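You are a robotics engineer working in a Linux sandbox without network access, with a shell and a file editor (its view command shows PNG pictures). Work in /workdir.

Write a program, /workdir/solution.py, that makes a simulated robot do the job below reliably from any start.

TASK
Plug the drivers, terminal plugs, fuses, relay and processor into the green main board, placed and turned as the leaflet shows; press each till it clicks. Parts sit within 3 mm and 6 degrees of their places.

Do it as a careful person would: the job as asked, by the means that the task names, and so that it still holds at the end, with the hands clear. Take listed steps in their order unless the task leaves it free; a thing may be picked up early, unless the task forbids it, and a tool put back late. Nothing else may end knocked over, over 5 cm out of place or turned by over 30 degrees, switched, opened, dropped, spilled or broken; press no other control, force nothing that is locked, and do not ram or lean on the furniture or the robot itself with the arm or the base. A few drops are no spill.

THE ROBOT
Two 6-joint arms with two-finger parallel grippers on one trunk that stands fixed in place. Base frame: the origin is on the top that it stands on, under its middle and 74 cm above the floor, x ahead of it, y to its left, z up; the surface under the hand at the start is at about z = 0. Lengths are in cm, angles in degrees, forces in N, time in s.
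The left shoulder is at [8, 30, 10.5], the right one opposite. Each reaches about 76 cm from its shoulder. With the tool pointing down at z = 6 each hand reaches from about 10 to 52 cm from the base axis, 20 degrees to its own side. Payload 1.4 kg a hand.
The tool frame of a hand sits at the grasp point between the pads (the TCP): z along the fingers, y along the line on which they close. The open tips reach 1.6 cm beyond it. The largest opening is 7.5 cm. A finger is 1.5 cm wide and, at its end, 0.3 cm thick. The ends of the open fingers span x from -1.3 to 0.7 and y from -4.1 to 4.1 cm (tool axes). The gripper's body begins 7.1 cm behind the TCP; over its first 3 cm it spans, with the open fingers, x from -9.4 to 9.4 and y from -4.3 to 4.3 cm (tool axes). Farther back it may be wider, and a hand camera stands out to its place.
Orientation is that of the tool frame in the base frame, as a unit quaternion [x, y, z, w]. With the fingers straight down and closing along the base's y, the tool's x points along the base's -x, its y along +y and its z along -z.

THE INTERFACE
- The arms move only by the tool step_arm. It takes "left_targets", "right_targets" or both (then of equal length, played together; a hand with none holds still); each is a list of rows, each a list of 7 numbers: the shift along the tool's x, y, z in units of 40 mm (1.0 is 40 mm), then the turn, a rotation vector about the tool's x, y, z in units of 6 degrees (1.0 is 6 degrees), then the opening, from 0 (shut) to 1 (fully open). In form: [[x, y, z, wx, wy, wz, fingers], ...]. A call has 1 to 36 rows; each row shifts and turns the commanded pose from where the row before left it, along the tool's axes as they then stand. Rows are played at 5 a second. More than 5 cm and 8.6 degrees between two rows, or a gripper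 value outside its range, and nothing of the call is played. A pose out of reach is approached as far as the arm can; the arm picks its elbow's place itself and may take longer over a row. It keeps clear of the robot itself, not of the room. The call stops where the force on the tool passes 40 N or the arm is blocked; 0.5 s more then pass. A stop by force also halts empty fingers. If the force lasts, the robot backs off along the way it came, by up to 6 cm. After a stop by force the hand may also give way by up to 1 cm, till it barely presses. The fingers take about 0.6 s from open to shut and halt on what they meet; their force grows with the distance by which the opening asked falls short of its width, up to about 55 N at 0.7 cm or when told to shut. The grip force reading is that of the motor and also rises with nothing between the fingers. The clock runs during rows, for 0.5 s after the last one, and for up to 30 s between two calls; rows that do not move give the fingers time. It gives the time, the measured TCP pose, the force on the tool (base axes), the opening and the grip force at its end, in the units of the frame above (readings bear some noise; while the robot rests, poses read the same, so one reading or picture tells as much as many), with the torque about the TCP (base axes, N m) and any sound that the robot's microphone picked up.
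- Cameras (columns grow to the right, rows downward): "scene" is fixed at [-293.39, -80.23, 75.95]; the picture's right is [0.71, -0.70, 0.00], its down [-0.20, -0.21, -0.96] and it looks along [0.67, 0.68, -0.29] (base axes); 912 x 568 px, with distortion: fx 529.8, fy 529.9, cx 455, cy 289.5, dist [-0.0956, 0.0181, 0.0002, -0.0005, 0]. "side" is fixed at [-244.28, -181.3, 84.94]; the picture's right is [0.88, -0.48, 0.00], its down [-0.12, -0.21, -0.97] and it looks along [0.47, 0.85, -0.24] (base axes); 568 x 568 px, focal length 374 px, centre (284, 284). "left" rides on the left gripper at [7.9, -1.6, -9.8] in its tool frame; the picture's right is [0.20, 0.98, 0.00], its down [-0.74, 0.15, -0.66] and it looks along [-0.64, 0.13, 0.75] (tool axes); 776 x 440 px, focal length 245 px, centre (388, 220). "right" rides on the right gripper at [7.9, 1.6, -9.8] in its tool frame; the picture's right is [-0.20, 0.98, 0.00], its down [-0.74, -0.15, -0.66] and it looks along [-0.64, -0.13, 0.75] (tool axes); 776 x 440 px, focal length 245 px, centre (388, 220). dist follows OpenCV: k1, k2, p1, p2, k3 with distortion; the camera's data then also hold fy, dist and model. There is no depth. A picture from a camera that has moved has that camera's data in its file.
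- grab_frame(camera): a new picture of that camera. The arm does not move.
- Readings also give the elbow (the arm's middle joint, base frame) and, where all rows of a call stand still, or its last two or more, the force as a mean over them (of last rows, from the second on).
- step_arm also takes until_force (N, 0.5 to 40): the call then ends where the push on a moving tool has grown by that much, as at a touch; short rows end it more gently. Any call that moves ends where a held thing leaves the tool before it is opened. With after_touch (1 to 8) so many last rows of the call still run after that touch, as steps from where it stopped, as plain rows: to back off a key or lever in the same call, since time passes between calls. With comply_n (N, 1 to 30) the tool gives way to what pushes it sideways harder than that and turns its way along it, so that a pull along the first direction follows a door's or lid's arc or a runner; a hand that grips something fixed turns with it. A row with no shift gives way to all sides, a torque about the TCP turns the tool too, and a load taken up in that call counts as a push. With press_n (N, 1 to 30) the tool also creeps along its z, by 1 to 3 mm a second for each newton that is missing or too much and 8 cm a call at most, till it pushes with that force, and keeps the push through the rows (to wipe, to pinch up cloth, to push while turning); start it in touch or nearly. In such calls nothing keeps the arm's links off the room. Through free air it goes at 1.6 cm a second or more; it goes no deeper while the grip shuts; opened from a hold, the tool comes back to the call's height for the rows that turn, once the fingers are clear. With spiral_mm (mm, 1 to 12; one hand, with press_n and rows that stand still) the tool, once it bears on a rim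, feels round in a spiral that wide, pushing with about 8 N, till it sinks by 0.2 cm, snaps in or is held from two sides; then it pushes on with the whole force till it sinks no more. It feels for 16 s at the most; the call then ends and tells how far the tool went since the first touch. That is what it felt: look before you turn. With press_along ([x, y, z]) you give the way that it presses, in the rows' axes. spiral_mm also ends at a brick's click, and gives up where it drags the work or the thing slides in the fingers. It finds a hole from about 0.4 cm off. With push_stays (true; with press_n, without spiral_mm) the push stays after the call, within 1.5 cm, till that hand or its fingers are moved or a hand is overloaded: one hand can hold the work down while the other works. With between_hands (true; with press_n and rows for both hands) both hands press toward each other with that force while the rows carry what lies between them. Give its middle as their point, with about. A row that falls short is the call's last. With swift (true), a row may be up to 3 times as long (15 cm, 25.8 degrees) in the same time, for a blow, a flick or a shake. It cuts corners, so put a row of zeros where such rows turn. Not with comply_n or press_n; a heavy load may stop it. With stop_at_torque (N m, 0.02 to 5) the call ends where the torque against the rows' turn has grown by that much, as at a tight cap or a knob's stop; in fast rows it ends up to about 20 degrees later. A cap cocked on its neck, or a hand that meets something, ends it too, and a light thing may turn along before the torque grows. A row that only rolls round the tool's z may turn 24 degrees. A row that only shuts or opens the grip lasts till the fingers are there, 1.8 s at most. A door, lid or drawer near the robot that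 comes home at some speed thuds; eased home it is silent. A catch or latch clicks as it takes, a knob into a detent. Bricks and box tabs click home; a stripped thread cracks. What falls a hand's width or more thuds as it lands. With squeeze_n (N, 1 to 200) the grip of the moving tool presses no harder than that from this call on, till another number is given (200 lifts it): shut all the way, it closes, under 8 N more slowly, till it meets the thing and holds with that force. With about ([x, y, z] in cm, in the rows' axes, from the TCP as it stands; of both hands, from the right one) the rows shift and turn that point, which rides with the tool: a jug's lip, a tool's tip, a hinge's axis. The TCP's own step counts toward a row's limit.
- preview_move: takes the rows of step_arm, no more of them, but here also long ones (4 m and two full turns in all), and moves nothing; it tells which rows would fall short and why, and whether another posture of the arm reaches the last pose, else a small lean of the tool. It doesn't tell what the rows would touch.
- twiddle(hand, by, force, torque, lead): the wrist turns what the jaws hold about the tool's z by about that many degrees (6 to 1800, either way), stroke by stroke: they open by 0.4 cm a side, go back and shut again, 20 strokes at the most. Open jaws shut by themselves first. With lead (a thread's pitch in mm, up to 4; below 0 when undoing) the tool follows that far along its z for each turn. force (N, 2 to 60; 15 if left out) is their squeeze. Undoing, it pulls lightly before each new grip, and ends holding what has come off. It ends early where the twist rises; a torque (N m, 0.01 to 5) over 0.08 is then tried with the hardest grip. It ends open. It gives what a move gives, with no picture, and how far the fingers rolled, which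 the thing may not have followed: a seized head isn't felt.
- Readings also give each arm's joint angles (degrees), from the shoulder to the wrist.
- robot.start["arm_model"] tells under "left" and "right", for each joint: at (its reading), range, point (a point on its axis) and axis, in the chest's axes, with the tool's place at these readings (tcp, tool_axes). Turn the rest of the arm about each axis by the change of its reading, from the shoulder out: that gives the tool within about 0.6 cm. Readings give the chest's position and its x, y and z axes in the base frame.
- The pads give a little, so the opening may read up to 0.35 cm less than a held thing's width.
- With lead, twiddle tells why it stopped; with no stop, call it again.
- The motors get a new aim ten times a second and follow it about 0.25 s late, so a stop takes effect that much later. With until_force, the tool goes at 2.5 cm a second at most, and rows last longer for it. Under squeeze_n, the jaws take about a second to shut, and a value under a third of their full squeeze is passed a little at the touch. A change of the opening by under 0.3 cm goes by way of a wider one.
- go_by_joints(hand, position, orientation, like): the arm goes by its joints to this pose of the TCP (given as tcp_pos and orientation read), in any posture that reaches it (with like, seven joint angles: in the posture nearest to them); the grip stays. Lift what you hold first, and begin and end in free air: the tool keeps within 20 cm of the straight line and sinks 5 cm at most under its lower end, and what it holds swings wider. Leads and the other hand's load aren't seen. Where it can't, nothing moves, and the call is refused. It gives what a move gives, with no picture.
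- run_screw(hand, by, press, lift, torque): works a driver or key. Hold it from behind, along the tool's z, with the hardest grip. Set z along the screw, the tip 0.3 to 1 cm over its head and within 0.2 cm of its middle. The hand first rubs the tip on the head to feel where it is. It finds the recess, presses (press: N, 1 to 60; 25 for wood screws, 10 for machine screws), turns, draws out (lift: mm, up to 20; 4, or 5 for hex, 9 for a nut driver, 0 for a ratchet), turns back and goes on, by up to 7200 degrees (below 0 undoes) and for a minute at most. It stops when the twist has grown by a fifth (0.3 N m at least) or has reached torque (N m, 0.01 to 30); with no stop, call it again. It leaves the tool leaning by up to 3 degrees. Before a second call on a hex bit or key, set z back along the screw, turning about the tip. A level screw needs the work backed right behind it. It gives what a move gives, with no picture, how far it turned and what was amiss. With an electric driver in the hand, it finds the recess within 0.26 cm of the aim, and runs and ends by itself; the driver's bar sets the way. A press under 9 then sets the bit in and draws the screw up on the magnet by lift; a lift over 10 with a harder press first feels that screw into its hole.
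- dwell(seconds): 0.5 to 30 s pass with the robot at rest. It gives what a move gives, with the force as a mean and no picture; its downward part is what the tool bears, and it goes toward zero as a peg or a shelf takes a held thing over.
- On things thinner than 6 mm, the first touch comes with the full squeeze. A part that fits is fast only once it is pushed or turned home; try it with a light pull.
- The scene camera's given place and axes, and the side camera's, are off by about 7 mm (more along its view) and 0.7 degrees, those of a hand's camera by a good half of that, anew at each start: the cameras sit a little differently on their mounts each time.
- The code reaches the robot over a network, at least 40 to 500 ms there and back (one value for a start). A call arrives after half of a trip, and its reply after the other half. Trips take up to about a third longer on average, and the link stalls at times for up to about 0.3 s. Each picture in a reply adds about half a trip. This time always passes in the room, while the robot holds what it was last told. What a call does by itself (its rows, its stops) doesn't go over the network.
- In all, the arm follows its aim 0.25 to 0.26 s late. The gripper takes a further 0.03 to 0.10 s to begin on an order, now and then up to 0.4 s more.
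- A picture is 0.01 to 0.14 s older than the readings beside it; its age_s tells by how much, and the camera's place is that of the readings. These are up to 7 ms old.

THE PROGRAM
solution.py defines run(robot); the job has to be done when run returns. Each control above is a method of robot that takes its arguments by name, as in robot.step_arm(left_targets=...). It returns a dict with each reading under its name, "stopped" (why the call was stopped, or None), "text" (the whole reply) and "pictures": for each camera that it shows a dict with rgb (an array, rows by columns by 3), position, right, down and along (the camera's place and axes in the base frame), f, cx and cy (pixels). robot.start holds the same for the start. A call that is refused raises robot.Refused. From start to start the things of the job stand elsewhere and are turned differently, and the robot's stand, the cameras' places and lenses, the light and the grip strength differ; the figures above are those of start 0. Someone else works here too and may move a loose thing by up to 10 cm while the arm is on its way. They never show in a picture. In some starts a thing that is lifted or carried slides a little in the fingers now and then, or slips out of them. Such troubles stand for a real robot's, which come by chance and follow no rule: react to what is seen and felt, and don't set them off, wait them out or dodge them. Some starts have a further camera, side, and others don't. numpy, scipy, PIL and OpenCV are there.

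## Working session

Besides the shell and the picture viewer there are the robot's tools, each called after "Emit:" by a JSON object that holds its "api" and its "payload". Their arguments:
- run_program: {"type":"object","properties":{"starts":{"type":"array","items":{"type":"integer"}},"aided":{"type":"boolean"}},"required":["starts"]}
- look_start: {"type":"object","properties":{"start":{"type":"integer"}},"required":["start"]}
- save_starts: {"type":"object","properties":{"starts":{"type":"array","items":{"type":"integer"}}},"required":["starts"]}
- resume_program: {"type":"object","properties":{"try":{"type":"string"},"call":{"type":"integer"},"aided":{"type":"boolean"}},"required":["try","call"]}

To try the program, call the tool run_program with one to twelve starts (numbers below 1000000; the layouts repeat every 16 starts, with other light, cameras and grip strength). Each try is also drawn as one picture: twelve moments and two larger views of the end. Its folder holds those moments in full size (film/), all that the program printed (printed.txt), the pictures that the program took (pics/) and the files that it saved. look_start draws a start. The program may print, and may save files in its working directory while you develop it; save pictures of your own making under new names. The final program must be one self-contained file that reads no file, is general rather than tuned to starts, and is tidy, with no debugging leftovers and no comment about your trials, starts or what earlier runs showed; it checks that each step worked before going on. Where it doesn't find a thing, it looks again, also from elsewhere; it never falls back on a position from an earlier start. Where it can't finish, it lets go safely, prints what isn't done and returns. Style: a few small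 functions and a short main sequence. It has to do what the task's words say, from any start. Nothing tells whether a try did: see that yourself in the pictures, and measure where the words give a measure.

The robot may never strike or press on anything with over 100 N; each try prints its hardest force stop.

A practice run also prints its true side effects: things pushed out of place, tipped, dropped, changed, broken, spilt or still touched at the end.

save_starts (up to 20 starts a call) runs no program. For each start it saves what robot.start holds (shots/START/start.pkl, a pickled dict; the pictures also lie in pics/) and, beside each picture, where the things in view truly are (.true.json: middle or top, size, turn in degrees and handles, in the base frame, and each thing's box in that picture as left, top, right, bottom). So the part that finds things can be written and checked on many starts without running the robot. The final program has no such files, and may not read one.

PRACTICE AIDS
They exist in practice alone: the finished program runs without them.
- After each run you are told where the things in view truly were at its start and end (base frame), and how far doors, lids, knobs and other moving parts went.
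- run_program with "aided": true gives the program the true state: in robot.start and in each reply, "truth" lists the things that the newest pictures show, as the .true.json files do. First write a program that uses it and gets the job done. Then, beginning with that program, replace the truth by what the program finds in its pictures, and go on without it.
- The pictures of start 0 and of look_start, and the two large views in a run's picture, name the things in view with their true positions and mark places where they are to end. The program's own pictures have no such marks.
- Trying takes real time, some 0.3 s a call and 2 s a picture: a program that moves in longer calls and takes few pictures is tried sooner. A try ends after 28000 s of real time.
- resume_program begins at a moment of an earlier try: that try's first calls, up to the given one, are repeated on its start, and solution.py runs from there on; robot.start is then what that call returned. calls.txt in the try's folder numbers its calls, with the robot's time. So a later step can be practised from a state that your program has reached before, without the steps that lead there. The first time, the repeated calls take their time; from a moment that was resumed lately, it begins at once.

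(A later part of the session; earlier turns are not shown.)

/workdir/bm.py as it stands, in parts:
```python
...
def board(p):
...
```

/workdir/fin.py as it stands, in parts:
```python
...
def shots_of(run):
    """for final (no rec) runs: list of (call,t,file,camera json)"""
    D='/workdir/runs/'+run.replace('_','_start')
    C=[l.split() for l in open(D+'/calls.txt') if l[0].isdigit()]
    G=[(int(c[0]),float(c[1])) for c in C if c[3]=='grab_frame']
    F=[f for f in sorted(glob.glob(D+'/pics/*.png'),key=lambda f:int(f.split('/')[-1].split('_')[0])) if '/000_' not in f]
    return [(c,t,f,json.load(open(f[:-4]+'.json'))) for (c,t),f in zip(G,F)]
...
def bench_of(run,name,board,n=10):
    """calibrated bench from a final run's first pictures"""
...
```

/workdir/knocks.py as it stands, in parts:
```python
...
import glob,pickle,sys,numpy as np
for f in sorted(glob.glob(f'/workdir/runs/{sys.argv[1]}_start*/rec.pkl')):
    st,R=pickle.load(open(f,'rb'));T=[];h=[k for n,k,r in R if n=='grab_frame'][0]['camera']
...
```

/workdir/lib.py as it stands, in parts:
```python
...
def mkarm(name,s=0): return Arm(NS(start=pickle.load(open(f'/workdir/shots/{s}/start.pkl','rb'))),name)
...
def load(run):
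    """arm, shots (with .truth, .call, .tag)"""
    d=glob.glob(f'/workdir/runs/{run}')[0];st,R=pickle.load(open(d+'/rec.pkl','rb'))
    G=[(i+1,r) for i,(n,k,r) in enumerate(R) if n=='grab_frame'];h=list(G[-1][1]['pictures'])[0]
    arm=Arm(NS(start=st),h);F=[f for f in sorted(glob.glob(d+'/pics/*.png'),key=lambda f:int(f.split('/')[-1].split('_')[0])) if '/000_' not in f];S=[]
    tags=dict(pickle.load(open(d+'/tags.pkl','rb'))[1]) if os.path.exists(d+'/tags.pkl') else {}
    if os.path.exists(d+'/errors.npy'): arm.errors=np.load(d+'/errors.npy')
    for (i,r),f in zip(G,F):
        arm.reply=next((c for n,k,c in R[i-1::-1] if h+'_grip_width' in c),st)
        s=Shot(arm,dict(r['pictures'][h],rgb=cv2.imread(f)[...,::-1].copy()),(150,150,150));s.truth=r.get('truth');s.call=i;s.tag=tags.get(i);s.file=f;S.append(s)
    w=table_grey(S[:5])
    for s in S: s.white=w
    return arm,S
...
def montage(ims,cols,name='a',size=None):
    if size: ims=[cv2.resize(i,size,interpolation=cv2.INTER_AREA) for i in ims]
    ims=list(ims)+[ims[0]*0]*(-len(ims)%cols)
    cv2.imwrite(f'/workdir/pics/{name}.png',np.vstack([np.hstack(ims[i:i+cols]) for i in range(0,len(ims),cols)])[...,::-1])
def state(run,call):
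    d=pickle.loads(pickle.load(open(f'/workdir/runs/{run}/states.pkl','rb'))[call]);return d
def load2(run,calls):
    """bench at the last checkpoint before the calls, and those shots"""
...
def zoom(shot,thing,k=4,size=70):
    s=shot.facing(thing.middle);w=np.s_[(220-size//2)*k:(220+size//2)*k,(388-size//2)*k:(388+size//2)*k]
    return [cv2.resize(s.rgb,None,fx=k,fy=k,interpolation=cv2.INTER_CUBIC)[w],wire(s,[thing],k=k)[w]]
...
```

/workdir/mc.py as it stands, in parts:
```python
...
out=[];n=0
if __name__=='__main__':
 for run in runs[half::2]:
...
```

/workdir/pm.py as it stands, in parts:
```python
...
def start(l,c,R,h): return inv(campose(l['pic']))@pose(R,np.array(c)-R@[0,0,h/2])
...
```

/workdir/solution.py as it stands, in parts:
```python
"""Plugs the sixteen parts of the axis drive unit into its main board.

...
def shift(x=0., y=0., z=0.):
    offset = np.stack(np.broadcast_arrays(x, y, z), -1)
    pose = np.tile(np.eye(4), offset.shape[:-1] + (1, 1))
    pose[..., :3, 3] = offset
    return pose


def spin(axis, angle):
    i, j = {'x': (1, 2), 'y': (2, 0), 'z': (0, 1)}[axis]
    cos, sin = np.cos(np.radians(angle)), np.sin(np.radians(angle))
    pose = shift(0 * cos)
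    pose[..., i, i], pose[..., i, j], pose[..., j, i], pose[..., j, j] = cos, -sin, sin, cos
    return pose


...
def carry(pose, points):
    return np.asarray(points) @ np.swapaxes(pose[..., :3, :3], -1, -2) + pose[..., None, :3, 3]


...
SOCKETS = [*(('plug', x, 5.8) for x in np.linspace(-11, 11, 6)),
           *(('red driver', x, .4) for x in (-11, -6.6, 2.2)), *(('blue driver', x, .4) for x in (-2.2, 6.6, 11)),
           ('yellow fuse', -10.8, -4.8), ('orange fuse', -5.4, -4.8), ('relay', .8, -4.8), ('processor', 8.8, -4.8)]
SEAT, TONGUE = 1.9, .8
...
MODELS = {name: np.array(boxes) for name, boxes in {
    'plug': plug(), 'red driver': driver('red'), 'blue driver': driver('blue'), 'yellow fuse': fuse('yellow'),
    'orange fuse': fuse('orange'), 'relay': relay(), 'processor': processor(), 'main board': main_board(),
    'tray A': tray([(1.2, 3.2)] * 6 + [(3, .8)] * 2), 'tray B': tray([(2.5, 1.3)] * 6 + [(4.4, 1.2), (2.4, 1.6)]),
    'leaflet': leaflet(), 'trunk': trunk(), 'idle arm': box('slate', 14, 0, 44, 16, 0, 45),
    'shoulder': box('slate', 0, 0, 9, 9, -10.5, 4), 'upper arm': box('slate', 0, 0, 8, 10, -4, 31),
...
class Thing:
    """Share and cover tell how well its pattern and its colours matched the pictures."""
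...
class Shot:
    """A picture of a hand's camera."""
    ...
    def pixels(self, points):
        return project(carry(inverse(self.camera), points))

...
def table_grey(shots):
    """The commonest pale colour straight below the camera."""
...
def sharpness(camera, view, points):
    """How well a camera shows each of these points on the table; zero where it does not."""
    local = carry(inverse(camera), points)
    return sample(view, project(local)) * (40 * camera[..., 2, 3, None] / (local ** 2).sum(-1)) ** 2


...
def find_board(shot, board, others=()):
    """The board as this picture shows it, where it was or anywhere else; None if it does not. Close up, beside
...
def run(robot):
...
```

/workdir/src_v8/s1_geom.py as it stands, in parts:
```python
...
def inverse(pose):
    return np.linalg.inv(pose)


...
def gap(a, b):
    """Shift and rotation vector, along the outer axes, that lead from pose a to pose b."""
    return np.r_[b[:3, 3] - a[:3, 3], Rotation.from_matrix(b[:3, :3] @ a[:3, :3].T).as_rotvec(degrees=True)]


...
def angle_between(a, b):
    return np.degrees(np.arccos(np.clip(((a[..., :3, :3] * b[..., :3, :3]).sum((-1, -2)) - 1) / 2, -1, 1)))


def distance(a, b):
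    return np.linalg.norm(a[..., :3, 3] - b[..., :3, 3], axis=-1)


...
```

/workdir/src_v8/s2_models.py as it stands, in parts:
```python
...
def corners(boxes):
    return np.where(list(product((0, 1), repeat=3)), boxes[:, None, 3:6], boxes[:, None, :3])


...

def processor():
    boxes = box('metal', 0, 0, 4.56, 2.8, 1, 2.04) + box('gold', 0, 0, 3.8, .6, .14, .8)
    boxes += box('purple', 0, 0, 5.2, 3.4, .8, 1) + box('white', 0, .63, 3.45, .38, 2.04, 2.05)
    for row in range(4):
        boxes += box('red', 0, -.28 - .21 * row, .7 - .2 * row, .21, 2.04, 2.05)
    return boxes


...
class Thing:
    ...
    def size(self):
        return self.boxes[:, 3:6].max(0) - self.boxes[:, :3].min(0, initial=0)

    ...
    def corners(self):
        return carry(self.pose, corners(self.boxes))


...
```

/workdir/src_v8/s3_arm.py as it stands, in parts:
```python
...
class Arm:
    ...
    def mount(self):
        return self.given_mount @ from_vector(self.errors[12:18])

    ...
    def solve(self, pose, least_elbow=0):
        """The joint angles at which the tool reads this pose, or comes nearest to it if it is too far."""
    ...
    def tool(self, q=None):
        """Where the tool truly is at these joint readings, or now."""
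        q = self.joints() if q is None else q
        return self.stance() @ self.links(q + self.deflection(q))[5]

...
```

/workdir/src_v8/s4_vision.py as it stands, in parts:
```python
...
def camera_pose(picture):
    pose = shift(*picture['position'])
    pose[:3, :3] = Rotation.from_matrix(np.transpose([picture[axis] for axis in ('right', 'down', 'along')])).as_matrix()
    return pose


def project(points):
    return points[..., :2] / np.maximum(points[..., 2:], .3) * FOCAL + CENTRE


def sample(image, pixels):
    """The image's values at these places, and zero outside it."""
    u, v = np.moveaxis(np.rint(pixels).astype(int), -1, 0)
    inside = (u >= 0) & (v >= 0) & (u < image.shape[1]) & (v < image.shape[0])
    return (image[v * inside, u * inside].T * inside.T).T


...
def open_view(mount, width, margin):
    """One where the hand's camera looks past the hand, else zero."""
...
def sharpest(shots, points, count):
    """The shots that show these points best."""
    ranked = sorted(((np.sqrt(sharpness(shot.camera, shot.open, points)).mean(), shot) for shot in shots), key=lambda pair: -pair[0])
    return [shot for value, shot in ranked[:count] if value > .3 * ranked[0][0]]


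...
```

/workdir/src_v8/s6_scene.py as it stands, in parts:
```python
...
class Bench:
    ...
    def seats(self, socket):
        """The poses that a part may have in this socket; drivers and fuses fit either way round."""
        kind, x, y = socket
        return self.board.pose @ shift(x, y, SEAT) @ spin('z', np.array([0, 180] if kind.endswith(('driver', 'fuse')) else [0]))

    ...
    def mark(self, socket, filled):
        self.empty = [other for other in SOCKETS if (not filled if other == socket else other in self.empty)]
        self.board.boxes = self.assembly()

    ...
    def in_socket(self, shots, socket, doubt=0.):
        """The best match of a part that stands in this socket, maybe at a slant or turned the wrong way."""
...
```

```bash
cd /workdir && export OMP_NUM_THREADS=1 && cp solution.py solution_044.py && ls runs/044_start64/film && cat > top.py <<'E'
from fin import *
def top_view(run,board,k=24):
    """the best whole-board picture of the last review, rectified onto the plane of the parts' tops"""
    S=shots_of(run)[-16:];B=shift(*board[:2])@spin('z',board[2]);name='left' if board[1]>0 else 'right';arm=mkarm(name,int(run.split('_')[1])%16)
    P=carry(B,[(x+dx,y+dy,3.5) for _,x,y in SOCKETS for dx in(-2,2) for dy in(-2,2)])
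    shots=[Shot(arm,dict(j,rgb=cv2.imread(f)[...,::-1].copy()),(150,150,150)) for c,t,f,j in S]
    i=max(range(len(S)),key=lambda i:(sharpness(shots[i].camera,shots[i].open,P)**.15).mean());s=shots[i]
    full=Thing('main board',B,boxes=np.vstack([MODELS['main board'],*(MODELS[kk]+[x,y,SEAT,x,y,SEAT,0] for kk,x,y in SOCKETS)]))
    s.white=table_grey([s]);fb=find_board(s,full) or full
    g=np.stack(np.meshgrid(np.arange(-15,15,1/k),np.arange(9,-9,-1/k),[3.6]),-1)[:,:,0]
    px=np.float32(s.pixels(carry(fb.pose,g)));im=cv2.remap(s.rgb,px[...,0],px[...,1],cv2.INTER_CUBIC)
    cv2.putText(im,f'{run}:{S[i][0]}',(4,18),0,.6,(255,255,0),2);return im
E
cat > e.py <<'E'
from top import *
B={64:(39.7,21.1,133),65:(38.1,23.1,-138),66:(41,21.5,-136),67:(26.7,34,134),69:(31.6,23.5,-135),71:(29.2,30.2,137),74:(32.7,28.3,-52),76:(32.1,-36.4,52),77:(22.4,-40.6,60),102:(25.7,-31,-90)}
ims=[top_view(f'044_{s}',b) for s,b in B.items()]
montage(ims[:6],2,'a');montage(ims[6:],2,'b')
E
python3 - < e.py
```

```text
00_0s.png
01_47s.png
02_124s.png
03_196s.png
04_282s.png
05_398s.png
06_611s.png
07_845s.png
08_1111s.png
09_1299s.png
10_1528s.png
11_1749s.png
```

View /workdir/pics/a.png

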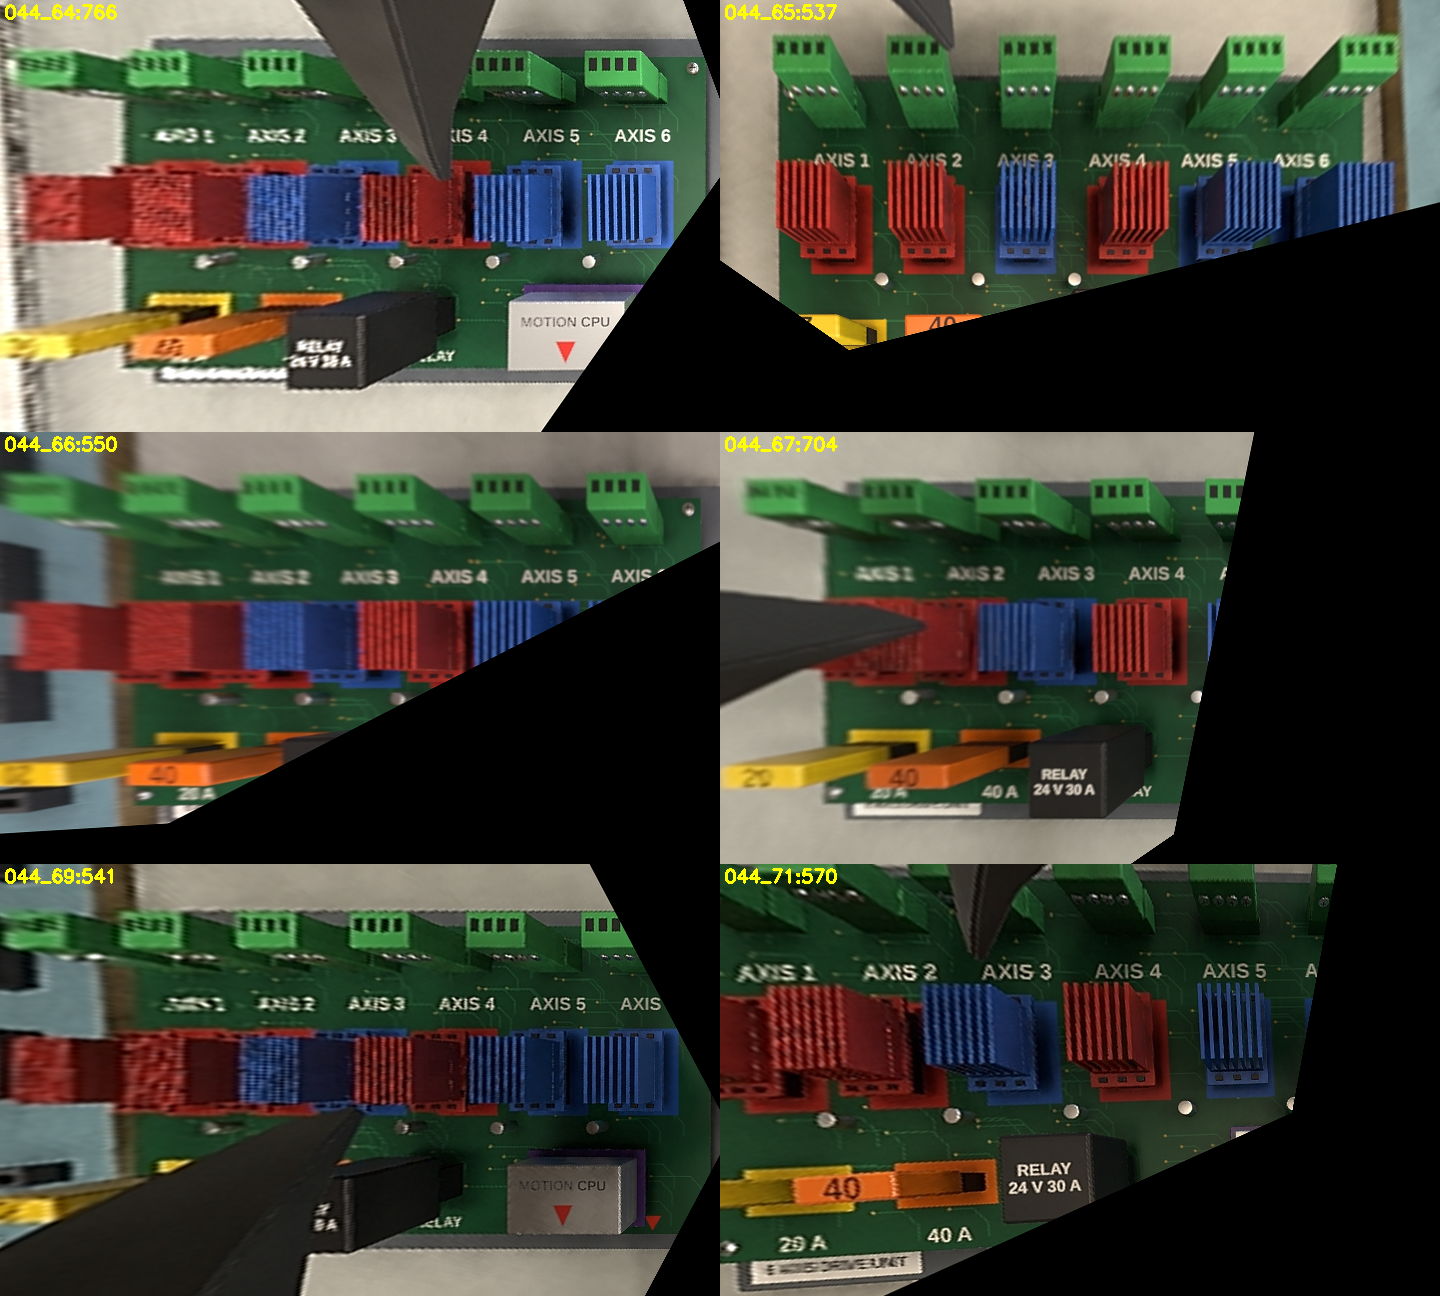

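View /workdir/pics/b.png

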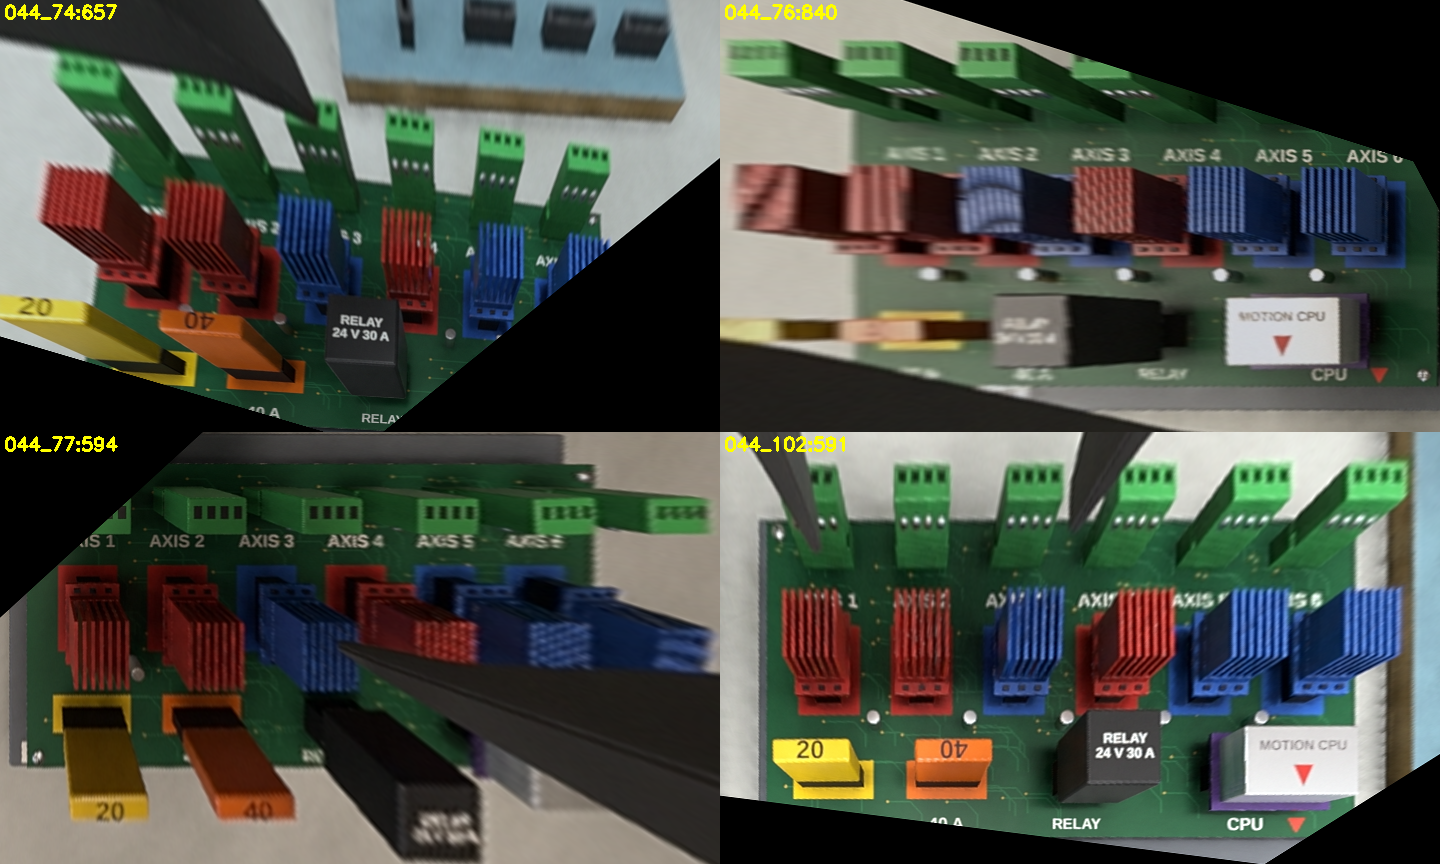

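```bash
cd /workdir && export OMP_NUM_THREADS=1 && ls pics | head -40; cat > e.py <<'E'
from lib import *
best=[]
for run in ['043_56','043_57','043_59','043_62','043_63','043_68','043_73','043_86','040_33','040_34','040_35','040_37','040_45','037_26','037_16']:
    D='runs/'+run.replace('_','_start');st,R=pickle.load(open(D+'/rec.pkl','rb'));S=pickle.load(open(D+'/states.pkl','rb'));b,_=load2(run,[sorted(S)[2]])
    if not b.leaflets: continue
    L=b.leaflets[0].pose;arm=b.arm
    for i,(n,k,r) in enumerate(R):
        if n!='grab_frame': continue
        cam=arm.tool(arm.solve(camera_pose(r['pictures'][arm.name])@inverse(arm.given_mount)))@arm.mount()
        best.append((run,i+1,inverse(cam)@L,L))
pickle.dump(best,open('/tmp/leaf.pkl','wb'))
view=open_view(arm.mount(),7.5,20);ims=[]
for (x0,x1),(u0,u1) in [((-24,0),(15,29)),((0,24),(15,29)),((-24,0),(1,15)),((0,24),(1,15))]:
    X,U=np.meshgrid(np.linspace(x0,x1,720),np.linspace(u1,u0,420));G=np.dstack([X,.454*U-9.5,.891*U]);g=G[::30,::30].reshape(-1,3)
    def sc(T):
        p=carry(T,g);n=T[:3,:3]@[0,-.891,.454];return np.sqrt(sample(view,project(p))*np.maximum(-p@n,0)/np.maximum(p[:,2],1)**3).mean()
    run,c,T,L=max(best,key=lambda e:sc(e[2]));_,(s,)=load2(run,[c]);px=np.float32(project(carry(T,G)));ims.append(cv2.remap(s.rgb,px[...,0],px[...,1],cv2.INTER_CUBIC));print(run,c)
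montage(ims,2)
E
python3 - < e.py
```

```text
a.png
b.png
ov.png
r010_start0.png
r010_start7.png
043_73 35
040_37 1221
040_37 1425
040_37 1393
```

View /workdir/pics/a.png

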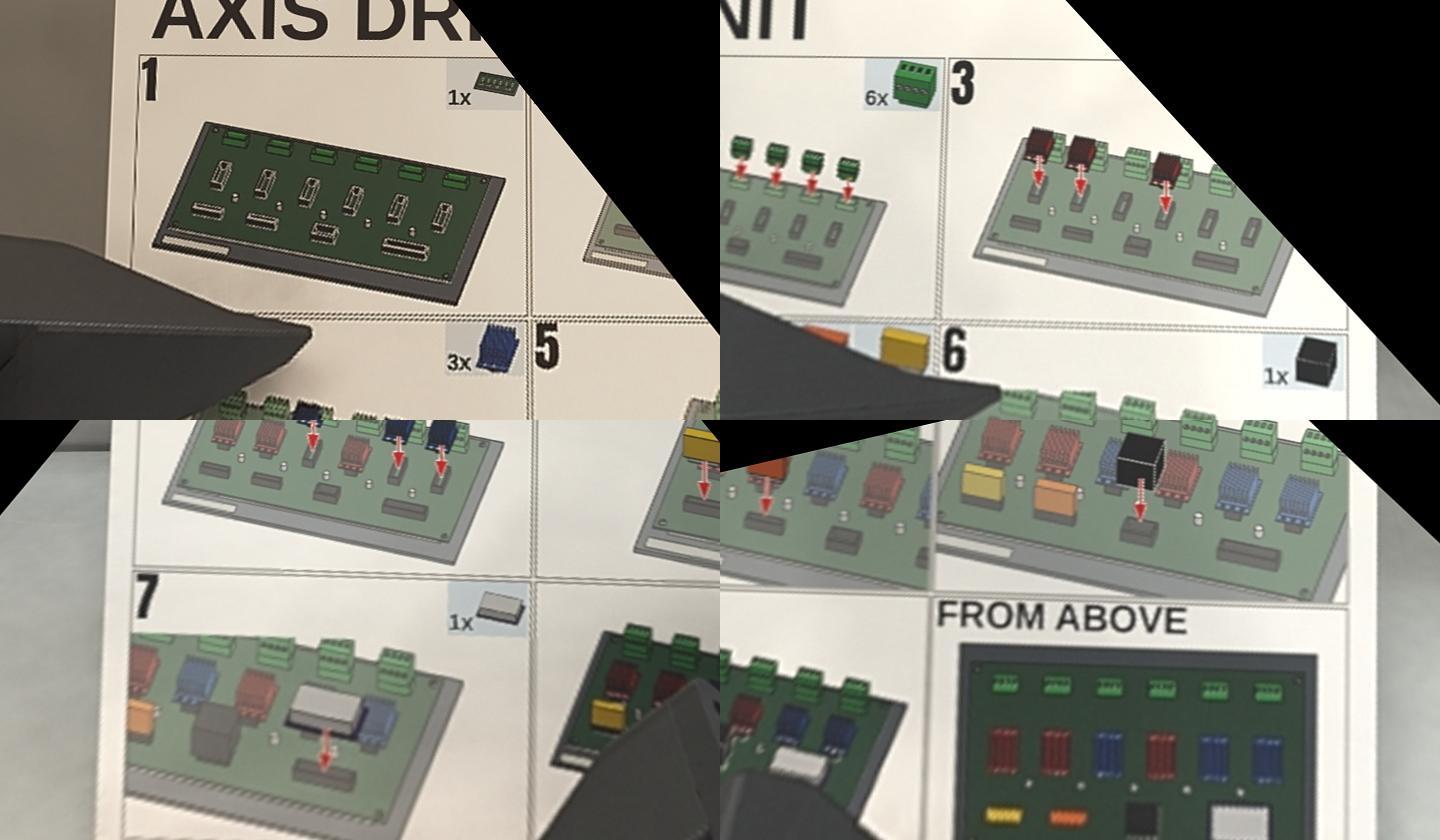

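```bash
cd /workdir && export OMP_NUM_THREADS=1 && cat > top.py <<'E'
from fin import *
import io,contextlib
BOARDS={0:(39.7,21.1,133),1:(38.1,23.1,-138),2:(41,21.5,-136),3:(26.7,34,134),4:(33,-32,-45),5:(31.6,23.5,-135),6:(25.7,-31,-90),7:(29.2,30.2,137),8:(31,23.7,-138),9:(25.7,-31,-90),10:(32.7,28.3,-52),11:(25.5,-39.1,64),12:(32.1,-36.4,52),13:(22.4,-40.6,60),14:(36.8,-27.5,145),15:(31.3,30.6,121)}
def strip(run,n=88):
    """each socket as the last review shows it, seen in the board's axes"""
    board=BOARDS[int(run.split('_')[1])%16]
    with contextlib.redirect_stdout(io.StringIO()): b=bench_of(run,'left' if board[1]>0 else 'right',board)
    for s in SOCKETS: b.mark(s,True)
    shots=[Shot(b.arm,dict(j,rgb=cv2.imread(f)[...,::-1].copy()),b.white) for c,t,f,j in shots_of(run)[-18:]];ims=[];G=[]
    for sock in SOCKETS:
        part=Thing(sock[0],b.seats(sock)[0]);v=sharpest(shots,part.corners[0],2);v=[s for s in v if sample(s.open,s.pixels(part.corners[0])).all()] or v
        seen=b.in_socket(v,sock);G.append((distance(seen.pose,part.pose),angle_between(seen.pose,part.pose),seen.share))
        r=3 if sock[0]=='processor' else 2.2
        g=np.stack(np.meshgrid(np.linspace(-r,r,n),np.linspace(r,-r,n),[part.size[2]]),-1)[:,:,0];px=np.float32(v[0].pixels(carry(part.pose,g)));ims.append(cv2.remap(v[0].rgb,px[...,0],px[...,1],cv2.INTER_CUBIC))
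    G=np.array(G);print(run,'worst mm',round(10*G[:,0].max(),1),'deg',G[:,1].max().round(1),'socket',G[:,1].argmax()+1,'least share',G[:,2].min().round(2),flush=True)
    im=np.hstack(ims);cv2.putText(im,run,(2,84),0,.45,(255,255,0),1);return im
if __name__=='__main__':
    from multiprocessing import Pool
    runs=sorted(os.path.basename(d).replace('start','') for d in glob.glob(f'runs/{sys.argv[1]}_start*'))
    montage(Pool(2).map(strip,runs,1),1)
E
timeout 575 python3 top.py 044
```

```text
044_64 worst mm 1.1 deg 3.8 socket 16 least share 0.52
044_102 worst mm 1.0 deg 4.4 socket 10 least share 0.44
044_65 worst mm 0.6 deg 2.7 socket 15 least share 0.48
044_66 worst mm 1.0 deg 2.1 socket 14 least share 0.59
044_69 worst mm 1.1 deg 2.6 socket 4 least share 0.51
044_67 worst mm 0.6 deg 3.8 socket 13 least share 0.45
044_71 worst mm 0.8 deg 1.9 socket 13 least share 0.46
044_74 worst mm 0.7 deg 8.5 socket 10 least share 0.34
044_77 worst mm 0.7 deg 3.1 socket 12 least share 0.56
044_76 worst mm 0.5 deg 2.4 socket 15 least share 0.36
```

View /workdir/pics/a.png

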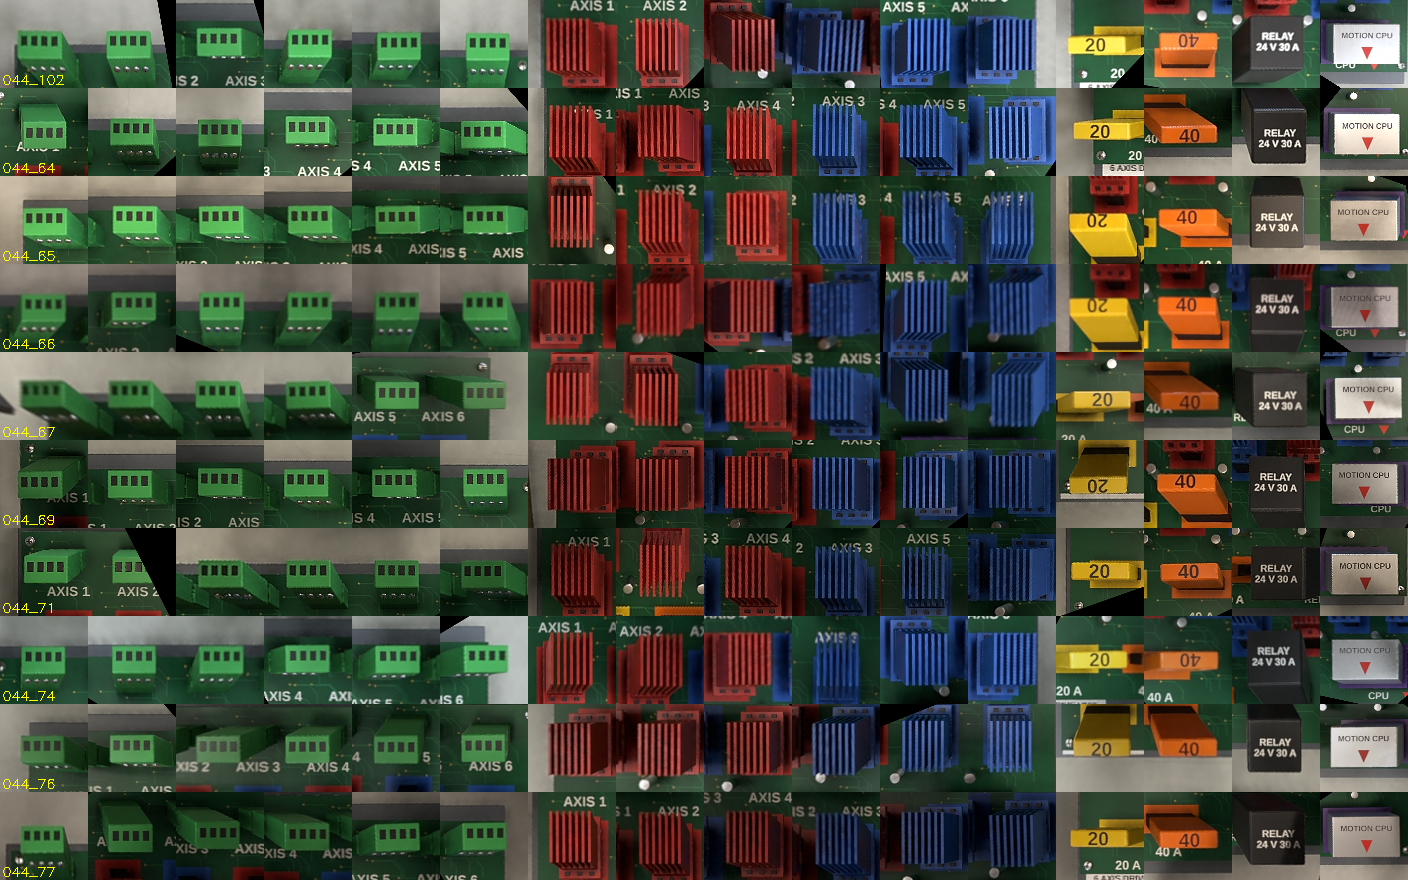

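```bash
cd /workdir && export OMP_NUM_THREADS=1 && cat > e.py <<'E'
from top import *
run='044_74';board=BOARDS[10];b=bench_of(run,'left',board)
for s in SOCKETS: b.mark(s,True)
S=shots_of(run)[-45:];shots=[]
for c,t,f,j in S:
    s=Shot(b.arm,dict(j,rgb=cv2.imread(f)[...,::-1].copy()),b.white);s.call=c;shots.append(s)
sock=SOCKETS[9];part=Thing(sock[0],b.seats(sock)[0]);ims=[]
for v in sharpest(shots,part.corners[0],8):
    seen=b.in_socket([v],sock);print(v.call,round(seen.share,2),gap(np.eye(4),inverse(part.pose)@seen.pose));ims.append(zoom(v,part,2,150)[0])
montage(ims,4)
E
python3 - < e.py | tail -8
```

```text
642 0.34 [-0.02  0.    0.02  1.69  8.36  0.15]
567 0.71 [-0.03 -0.01  0.05  0.87  0.47  0.54]
640 0.86 [-0.07  0.04 -0.11  0.86  1.74 -0.13]
645 0.73 [-0.02 -0.01  0.02 -0.26  0.46 -0.4 ]
565 0.74 [-0.03 -0.    0.01  0.71  0.79  0.44]
550 0.78 [ 0.   -0.01 -0.03  0.35  0.8   0.21]
541 0.7 [-0.   -0.   -0.01  0.43  0.55  0.15]
638 0.64 [ 0.02 -0.01  0.03  0.02 -0.08  0.15]
```

View /workdir/pics/a.png

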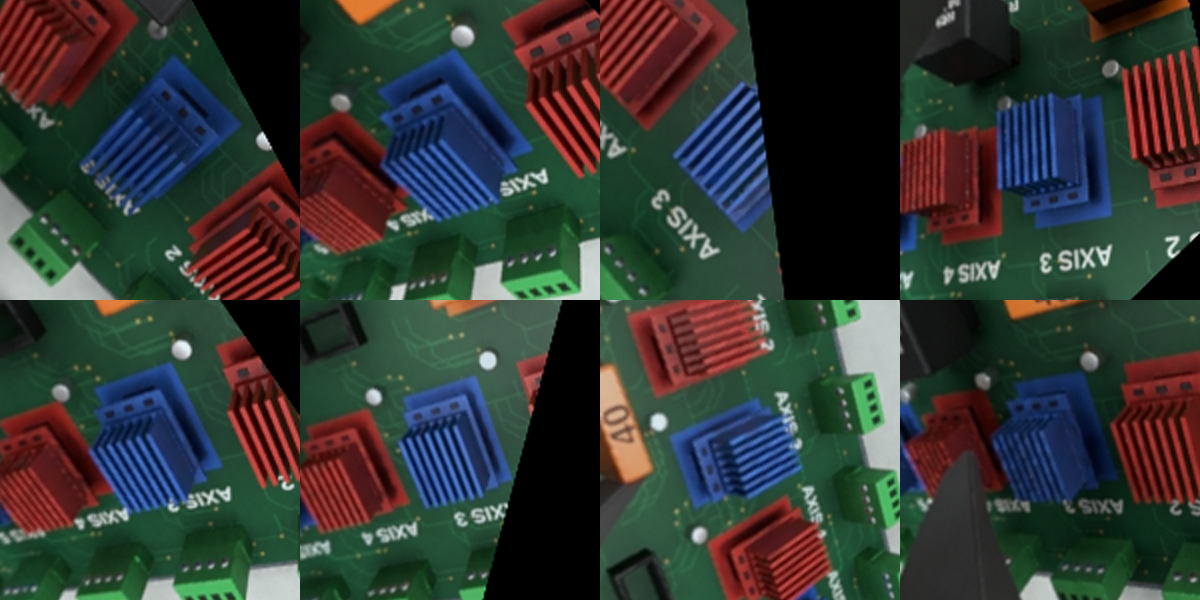

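```bash
cd /workdir; head -4 runs/044_start76/calls.txt; grep -v -E "(step_arm|grab_frame|go_by_joints)$" runs/044_start*/calls.txt | cut -c1-200 | head -20; ls runs/044_start76; cat runs/044_start76/pics/010_right.json
```

```text
1 1.9 s step_arm
2 3.9 s step_arm
3 5.1 s go_by_joints
4 8.4 s step_arm
calls.txt
film
film.png
pics
printed.txt
solution.pycat: runs/044_start76/pics/010_right.json: No such file or directory
```

View /workdir/runs/044_start76/film.png

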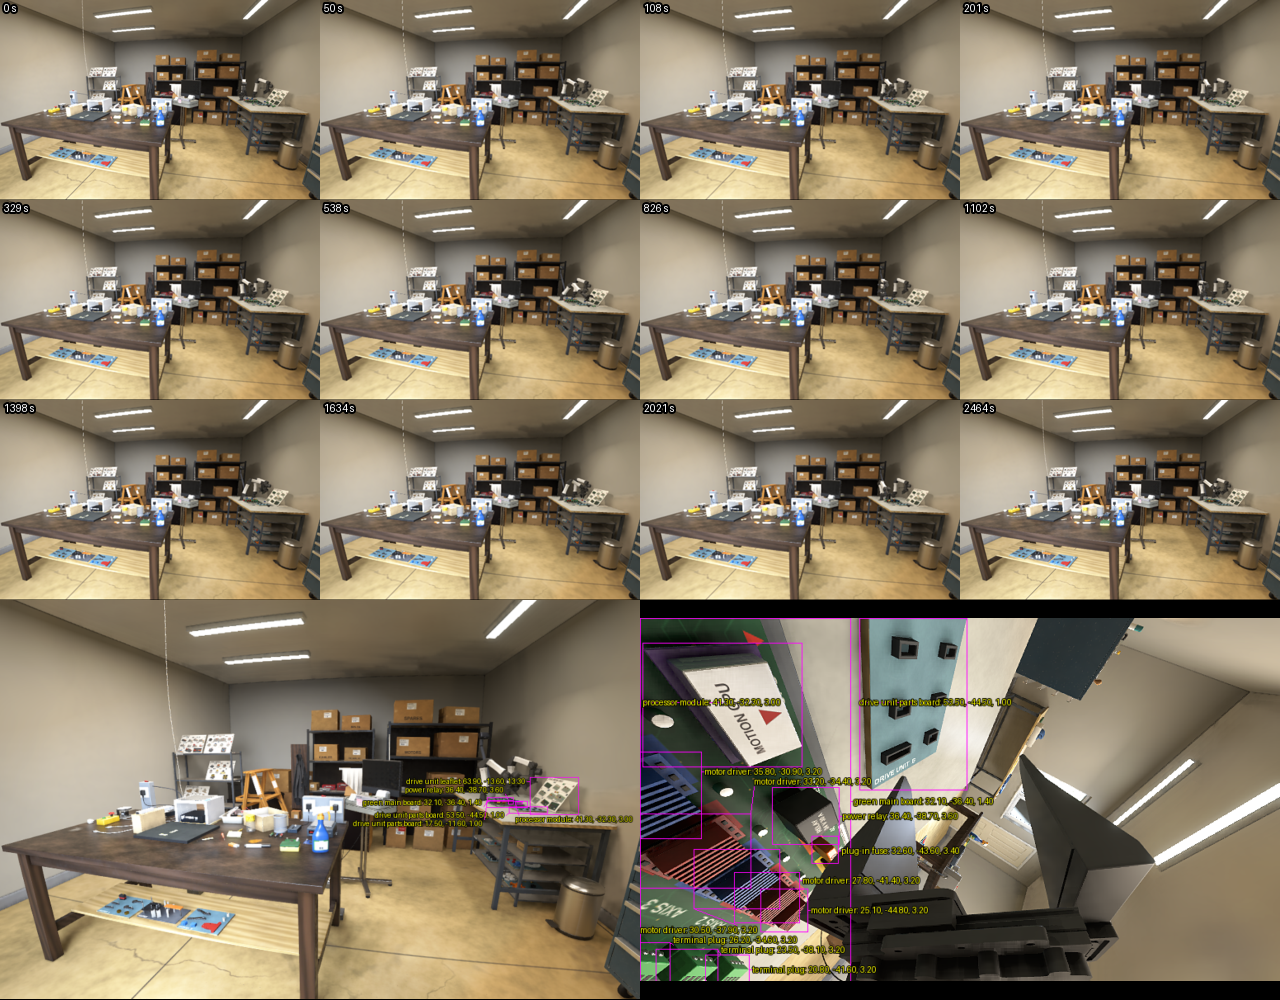

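```bash
cd /workdir && export OMP_NUM_THREADS=1 && cat > e.py <<'E'
from fin import *
for run in('044_76','041_55','044_64','044_67'):
    D='/workdir/runs/'+run.replace('_','_start');C=[l.split() for l in open(D+'/calls.txt')]
    s=''.join({'step_arm':'s','grab_frame':'G','go_by_joints':'j'}[c[3]] for c in C)
    print(run,[m.start()+2 for m in re.finditer('sjs',s)])
    if run=='044_76':
      for i in range(0,len(s),100): print(i+1,s[i:i+100])
E
python3 - < e.py
```

```text
044_76 [3, 376, 398]
1 ssjsGsGsGsGsGsGsGsGsGsGsGsGsGsGsGsGsGsGsGsGssssssGsGssGsssssssssGsGsGsGsGssssGsGsGssssssssGsGsGsjGss
101 ssssGsGsGssssssssGsGsGsGsssssGsGsGssssssssGsGsGsGsGsGsGsGsGsjGsGsGsGsjGsGsGsjGssssssGsGsssssGsGsGsss
201 sGsGsssGsssssssssGsGsGsjGssssGsGsssssGsGsGssssGsGsGsssssssssGsGsGsGsjGsGsGsGsGsGsGsGsGsGsGsGsGssssss
301 GsGsGssssssssjGsGsGsGssssGsGsGsGsGsGsGssssGsGsssGsssGsssGsssssssssGsGsGsGssjsGsGsGsGsGsGsGsGsssssjsG
401 sGsGsGsGsGsGsGsGsGsGsjGsjGsGsjGsGssssGssssGsGsGsGsGsGsGsGsGsGsGsjGsGssssssGsGsGssssGsjGsssssGsGsGsss
501 sGsGsGssGsssssssGssGssssssssGsGsssssGsGsGsGsjGsGssssGsGsGssssssssGsGsGsGssssGsGsGsssssssssGsGsGsGsss
601 sGsGsGsssssssssGsGsGsGssssGssGssGssGssGsssssssssGsGsGsGssssssGsGsssssGsGsGssssGsGssGssssssssGsGsGsGs
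701 GssssGsGsssssGsGsGssssGsGssGsssssssssGsGsGsGsGssssssGsGsssssGsGsGsssssGsGssGssssssssGsGsGsjGssssssGs
801 GssGssssssssGsGsGsGsGsGsGsGsGsGsGsGsjGsGsGsGsGsGsGsGsGsGs
041_55 [3, 180, 484, 491]
044_64 [3, 484]
044_67 [3, 373]
```

```bash
cd /workdir && cmp solution.py solution_044.py && echo same; wc solution.py; ls; cat fin.py; ls -d tries/* 2>/dev/null | tail -15
```

```text
same
 1762 11501 91301 solution.py
__pycache__
ba.py
bm.py
build.py
cal.py
calib.py
checks.pkl
crop.py
d4
d5
drift.py
ds
e.py
ed.py
exp
fake.py
fin.py
fz.py
fz2.py
k0.py
km.py
knocks.py
lay.py
lg.py
lib.py
mc.py
path.py
pics
pm.py
pv.py
r1.txt
r2.txt
replay.py
runs
sc.pkl
sc.py
sc2.npy
sc2.py
sc3.py
shots
show.py
slip.py
sm.py
solution.py
solution_044.py
src
src_v1
src_v2
src_v3
src_v4
src_v5
src_v6
src_v7
src_v8
start0
t.py
t10.py
t2.py
t20.py
t21.py
t22.py
t23.py
t24.py
t25.py
t26.py
t3.py
t30.py
t31.py
t32.py
t4.py
t40.py
t41.py
t42.py
t43.py
t44.py
t45.py
t46.py
t47.py
t48.py
t49.py
t5.pkl
t5.py
t6.py
t7.py
t8.out
t8.py
t9.py
top.py
unused.py
from lib import *
def shots_of(run):
    """for final (no rec) runs: list of (call,t,file,camera json)"""
    D='/workdir/runs/'+run.replace('_','_start')
    C=[l.split() for l in open(D+'/calls.txt') if l[0].isdigit()]
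    G=[(int(c[0]),float(c[1])) for c in C if c[3]=='grab_frame']
    F=[f for f in sorted(glob.glob(D+'/pics/*.png'),key=lambda f:int(f.split('/')[-1].split('_')[0])) if '/000_' not in f]
    return [(c,t,f,json.load(open(f[:-4]+'.json'))) for (c,t),f in zip(G,F)]
def sheet(run,calls,cols=3,size=(388,220)):
    S=shots_of(run);ims=[]
    for c in calls:
        s=min(S,key=lambda s:abs(s[0]-c));im=cv2.resize(cv2.imread(s[2])[::-1,::-1,::-1],size,interpolation=cv2.INTER_AREA).copy()
        cv2.putText(im,f'{run}:{s[0]}',(4,16),0,.5,(0,255,255),1);ims.append(im)
    montage(ims,cols)
def bench_of(run,name,board,n=10):
    """calibrated bench from a final run's first pictures"""
    S=shots_of(run);D='/workdir/runs/'+run.replace('_','_start');s=int(run.split('_')[1])%16
    arm=mkarm(name,s);idle=mkarm('left' if name=='right' else 'right',s);b=Bench(arm,idle);b.board.pose=shift(*board[:2])@spin('z',board[2]);sights=[]
    for c,t,f,j in S[:n]:
        shot=Shot(arm,dict(j,rgb=cv2.imread(f)[...,::-1].copy()));fb=find_board(shot,b.board)
        if fb: sights.append((shot,inverse(shot.camera)@fb.pose))
    b.board.pose,m=calibrate(arm,sights);print(m,gap(np.eye(4),b.board.pose),arm.errors);b.white=table_grey([s for s,_ in sights]);return b
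```

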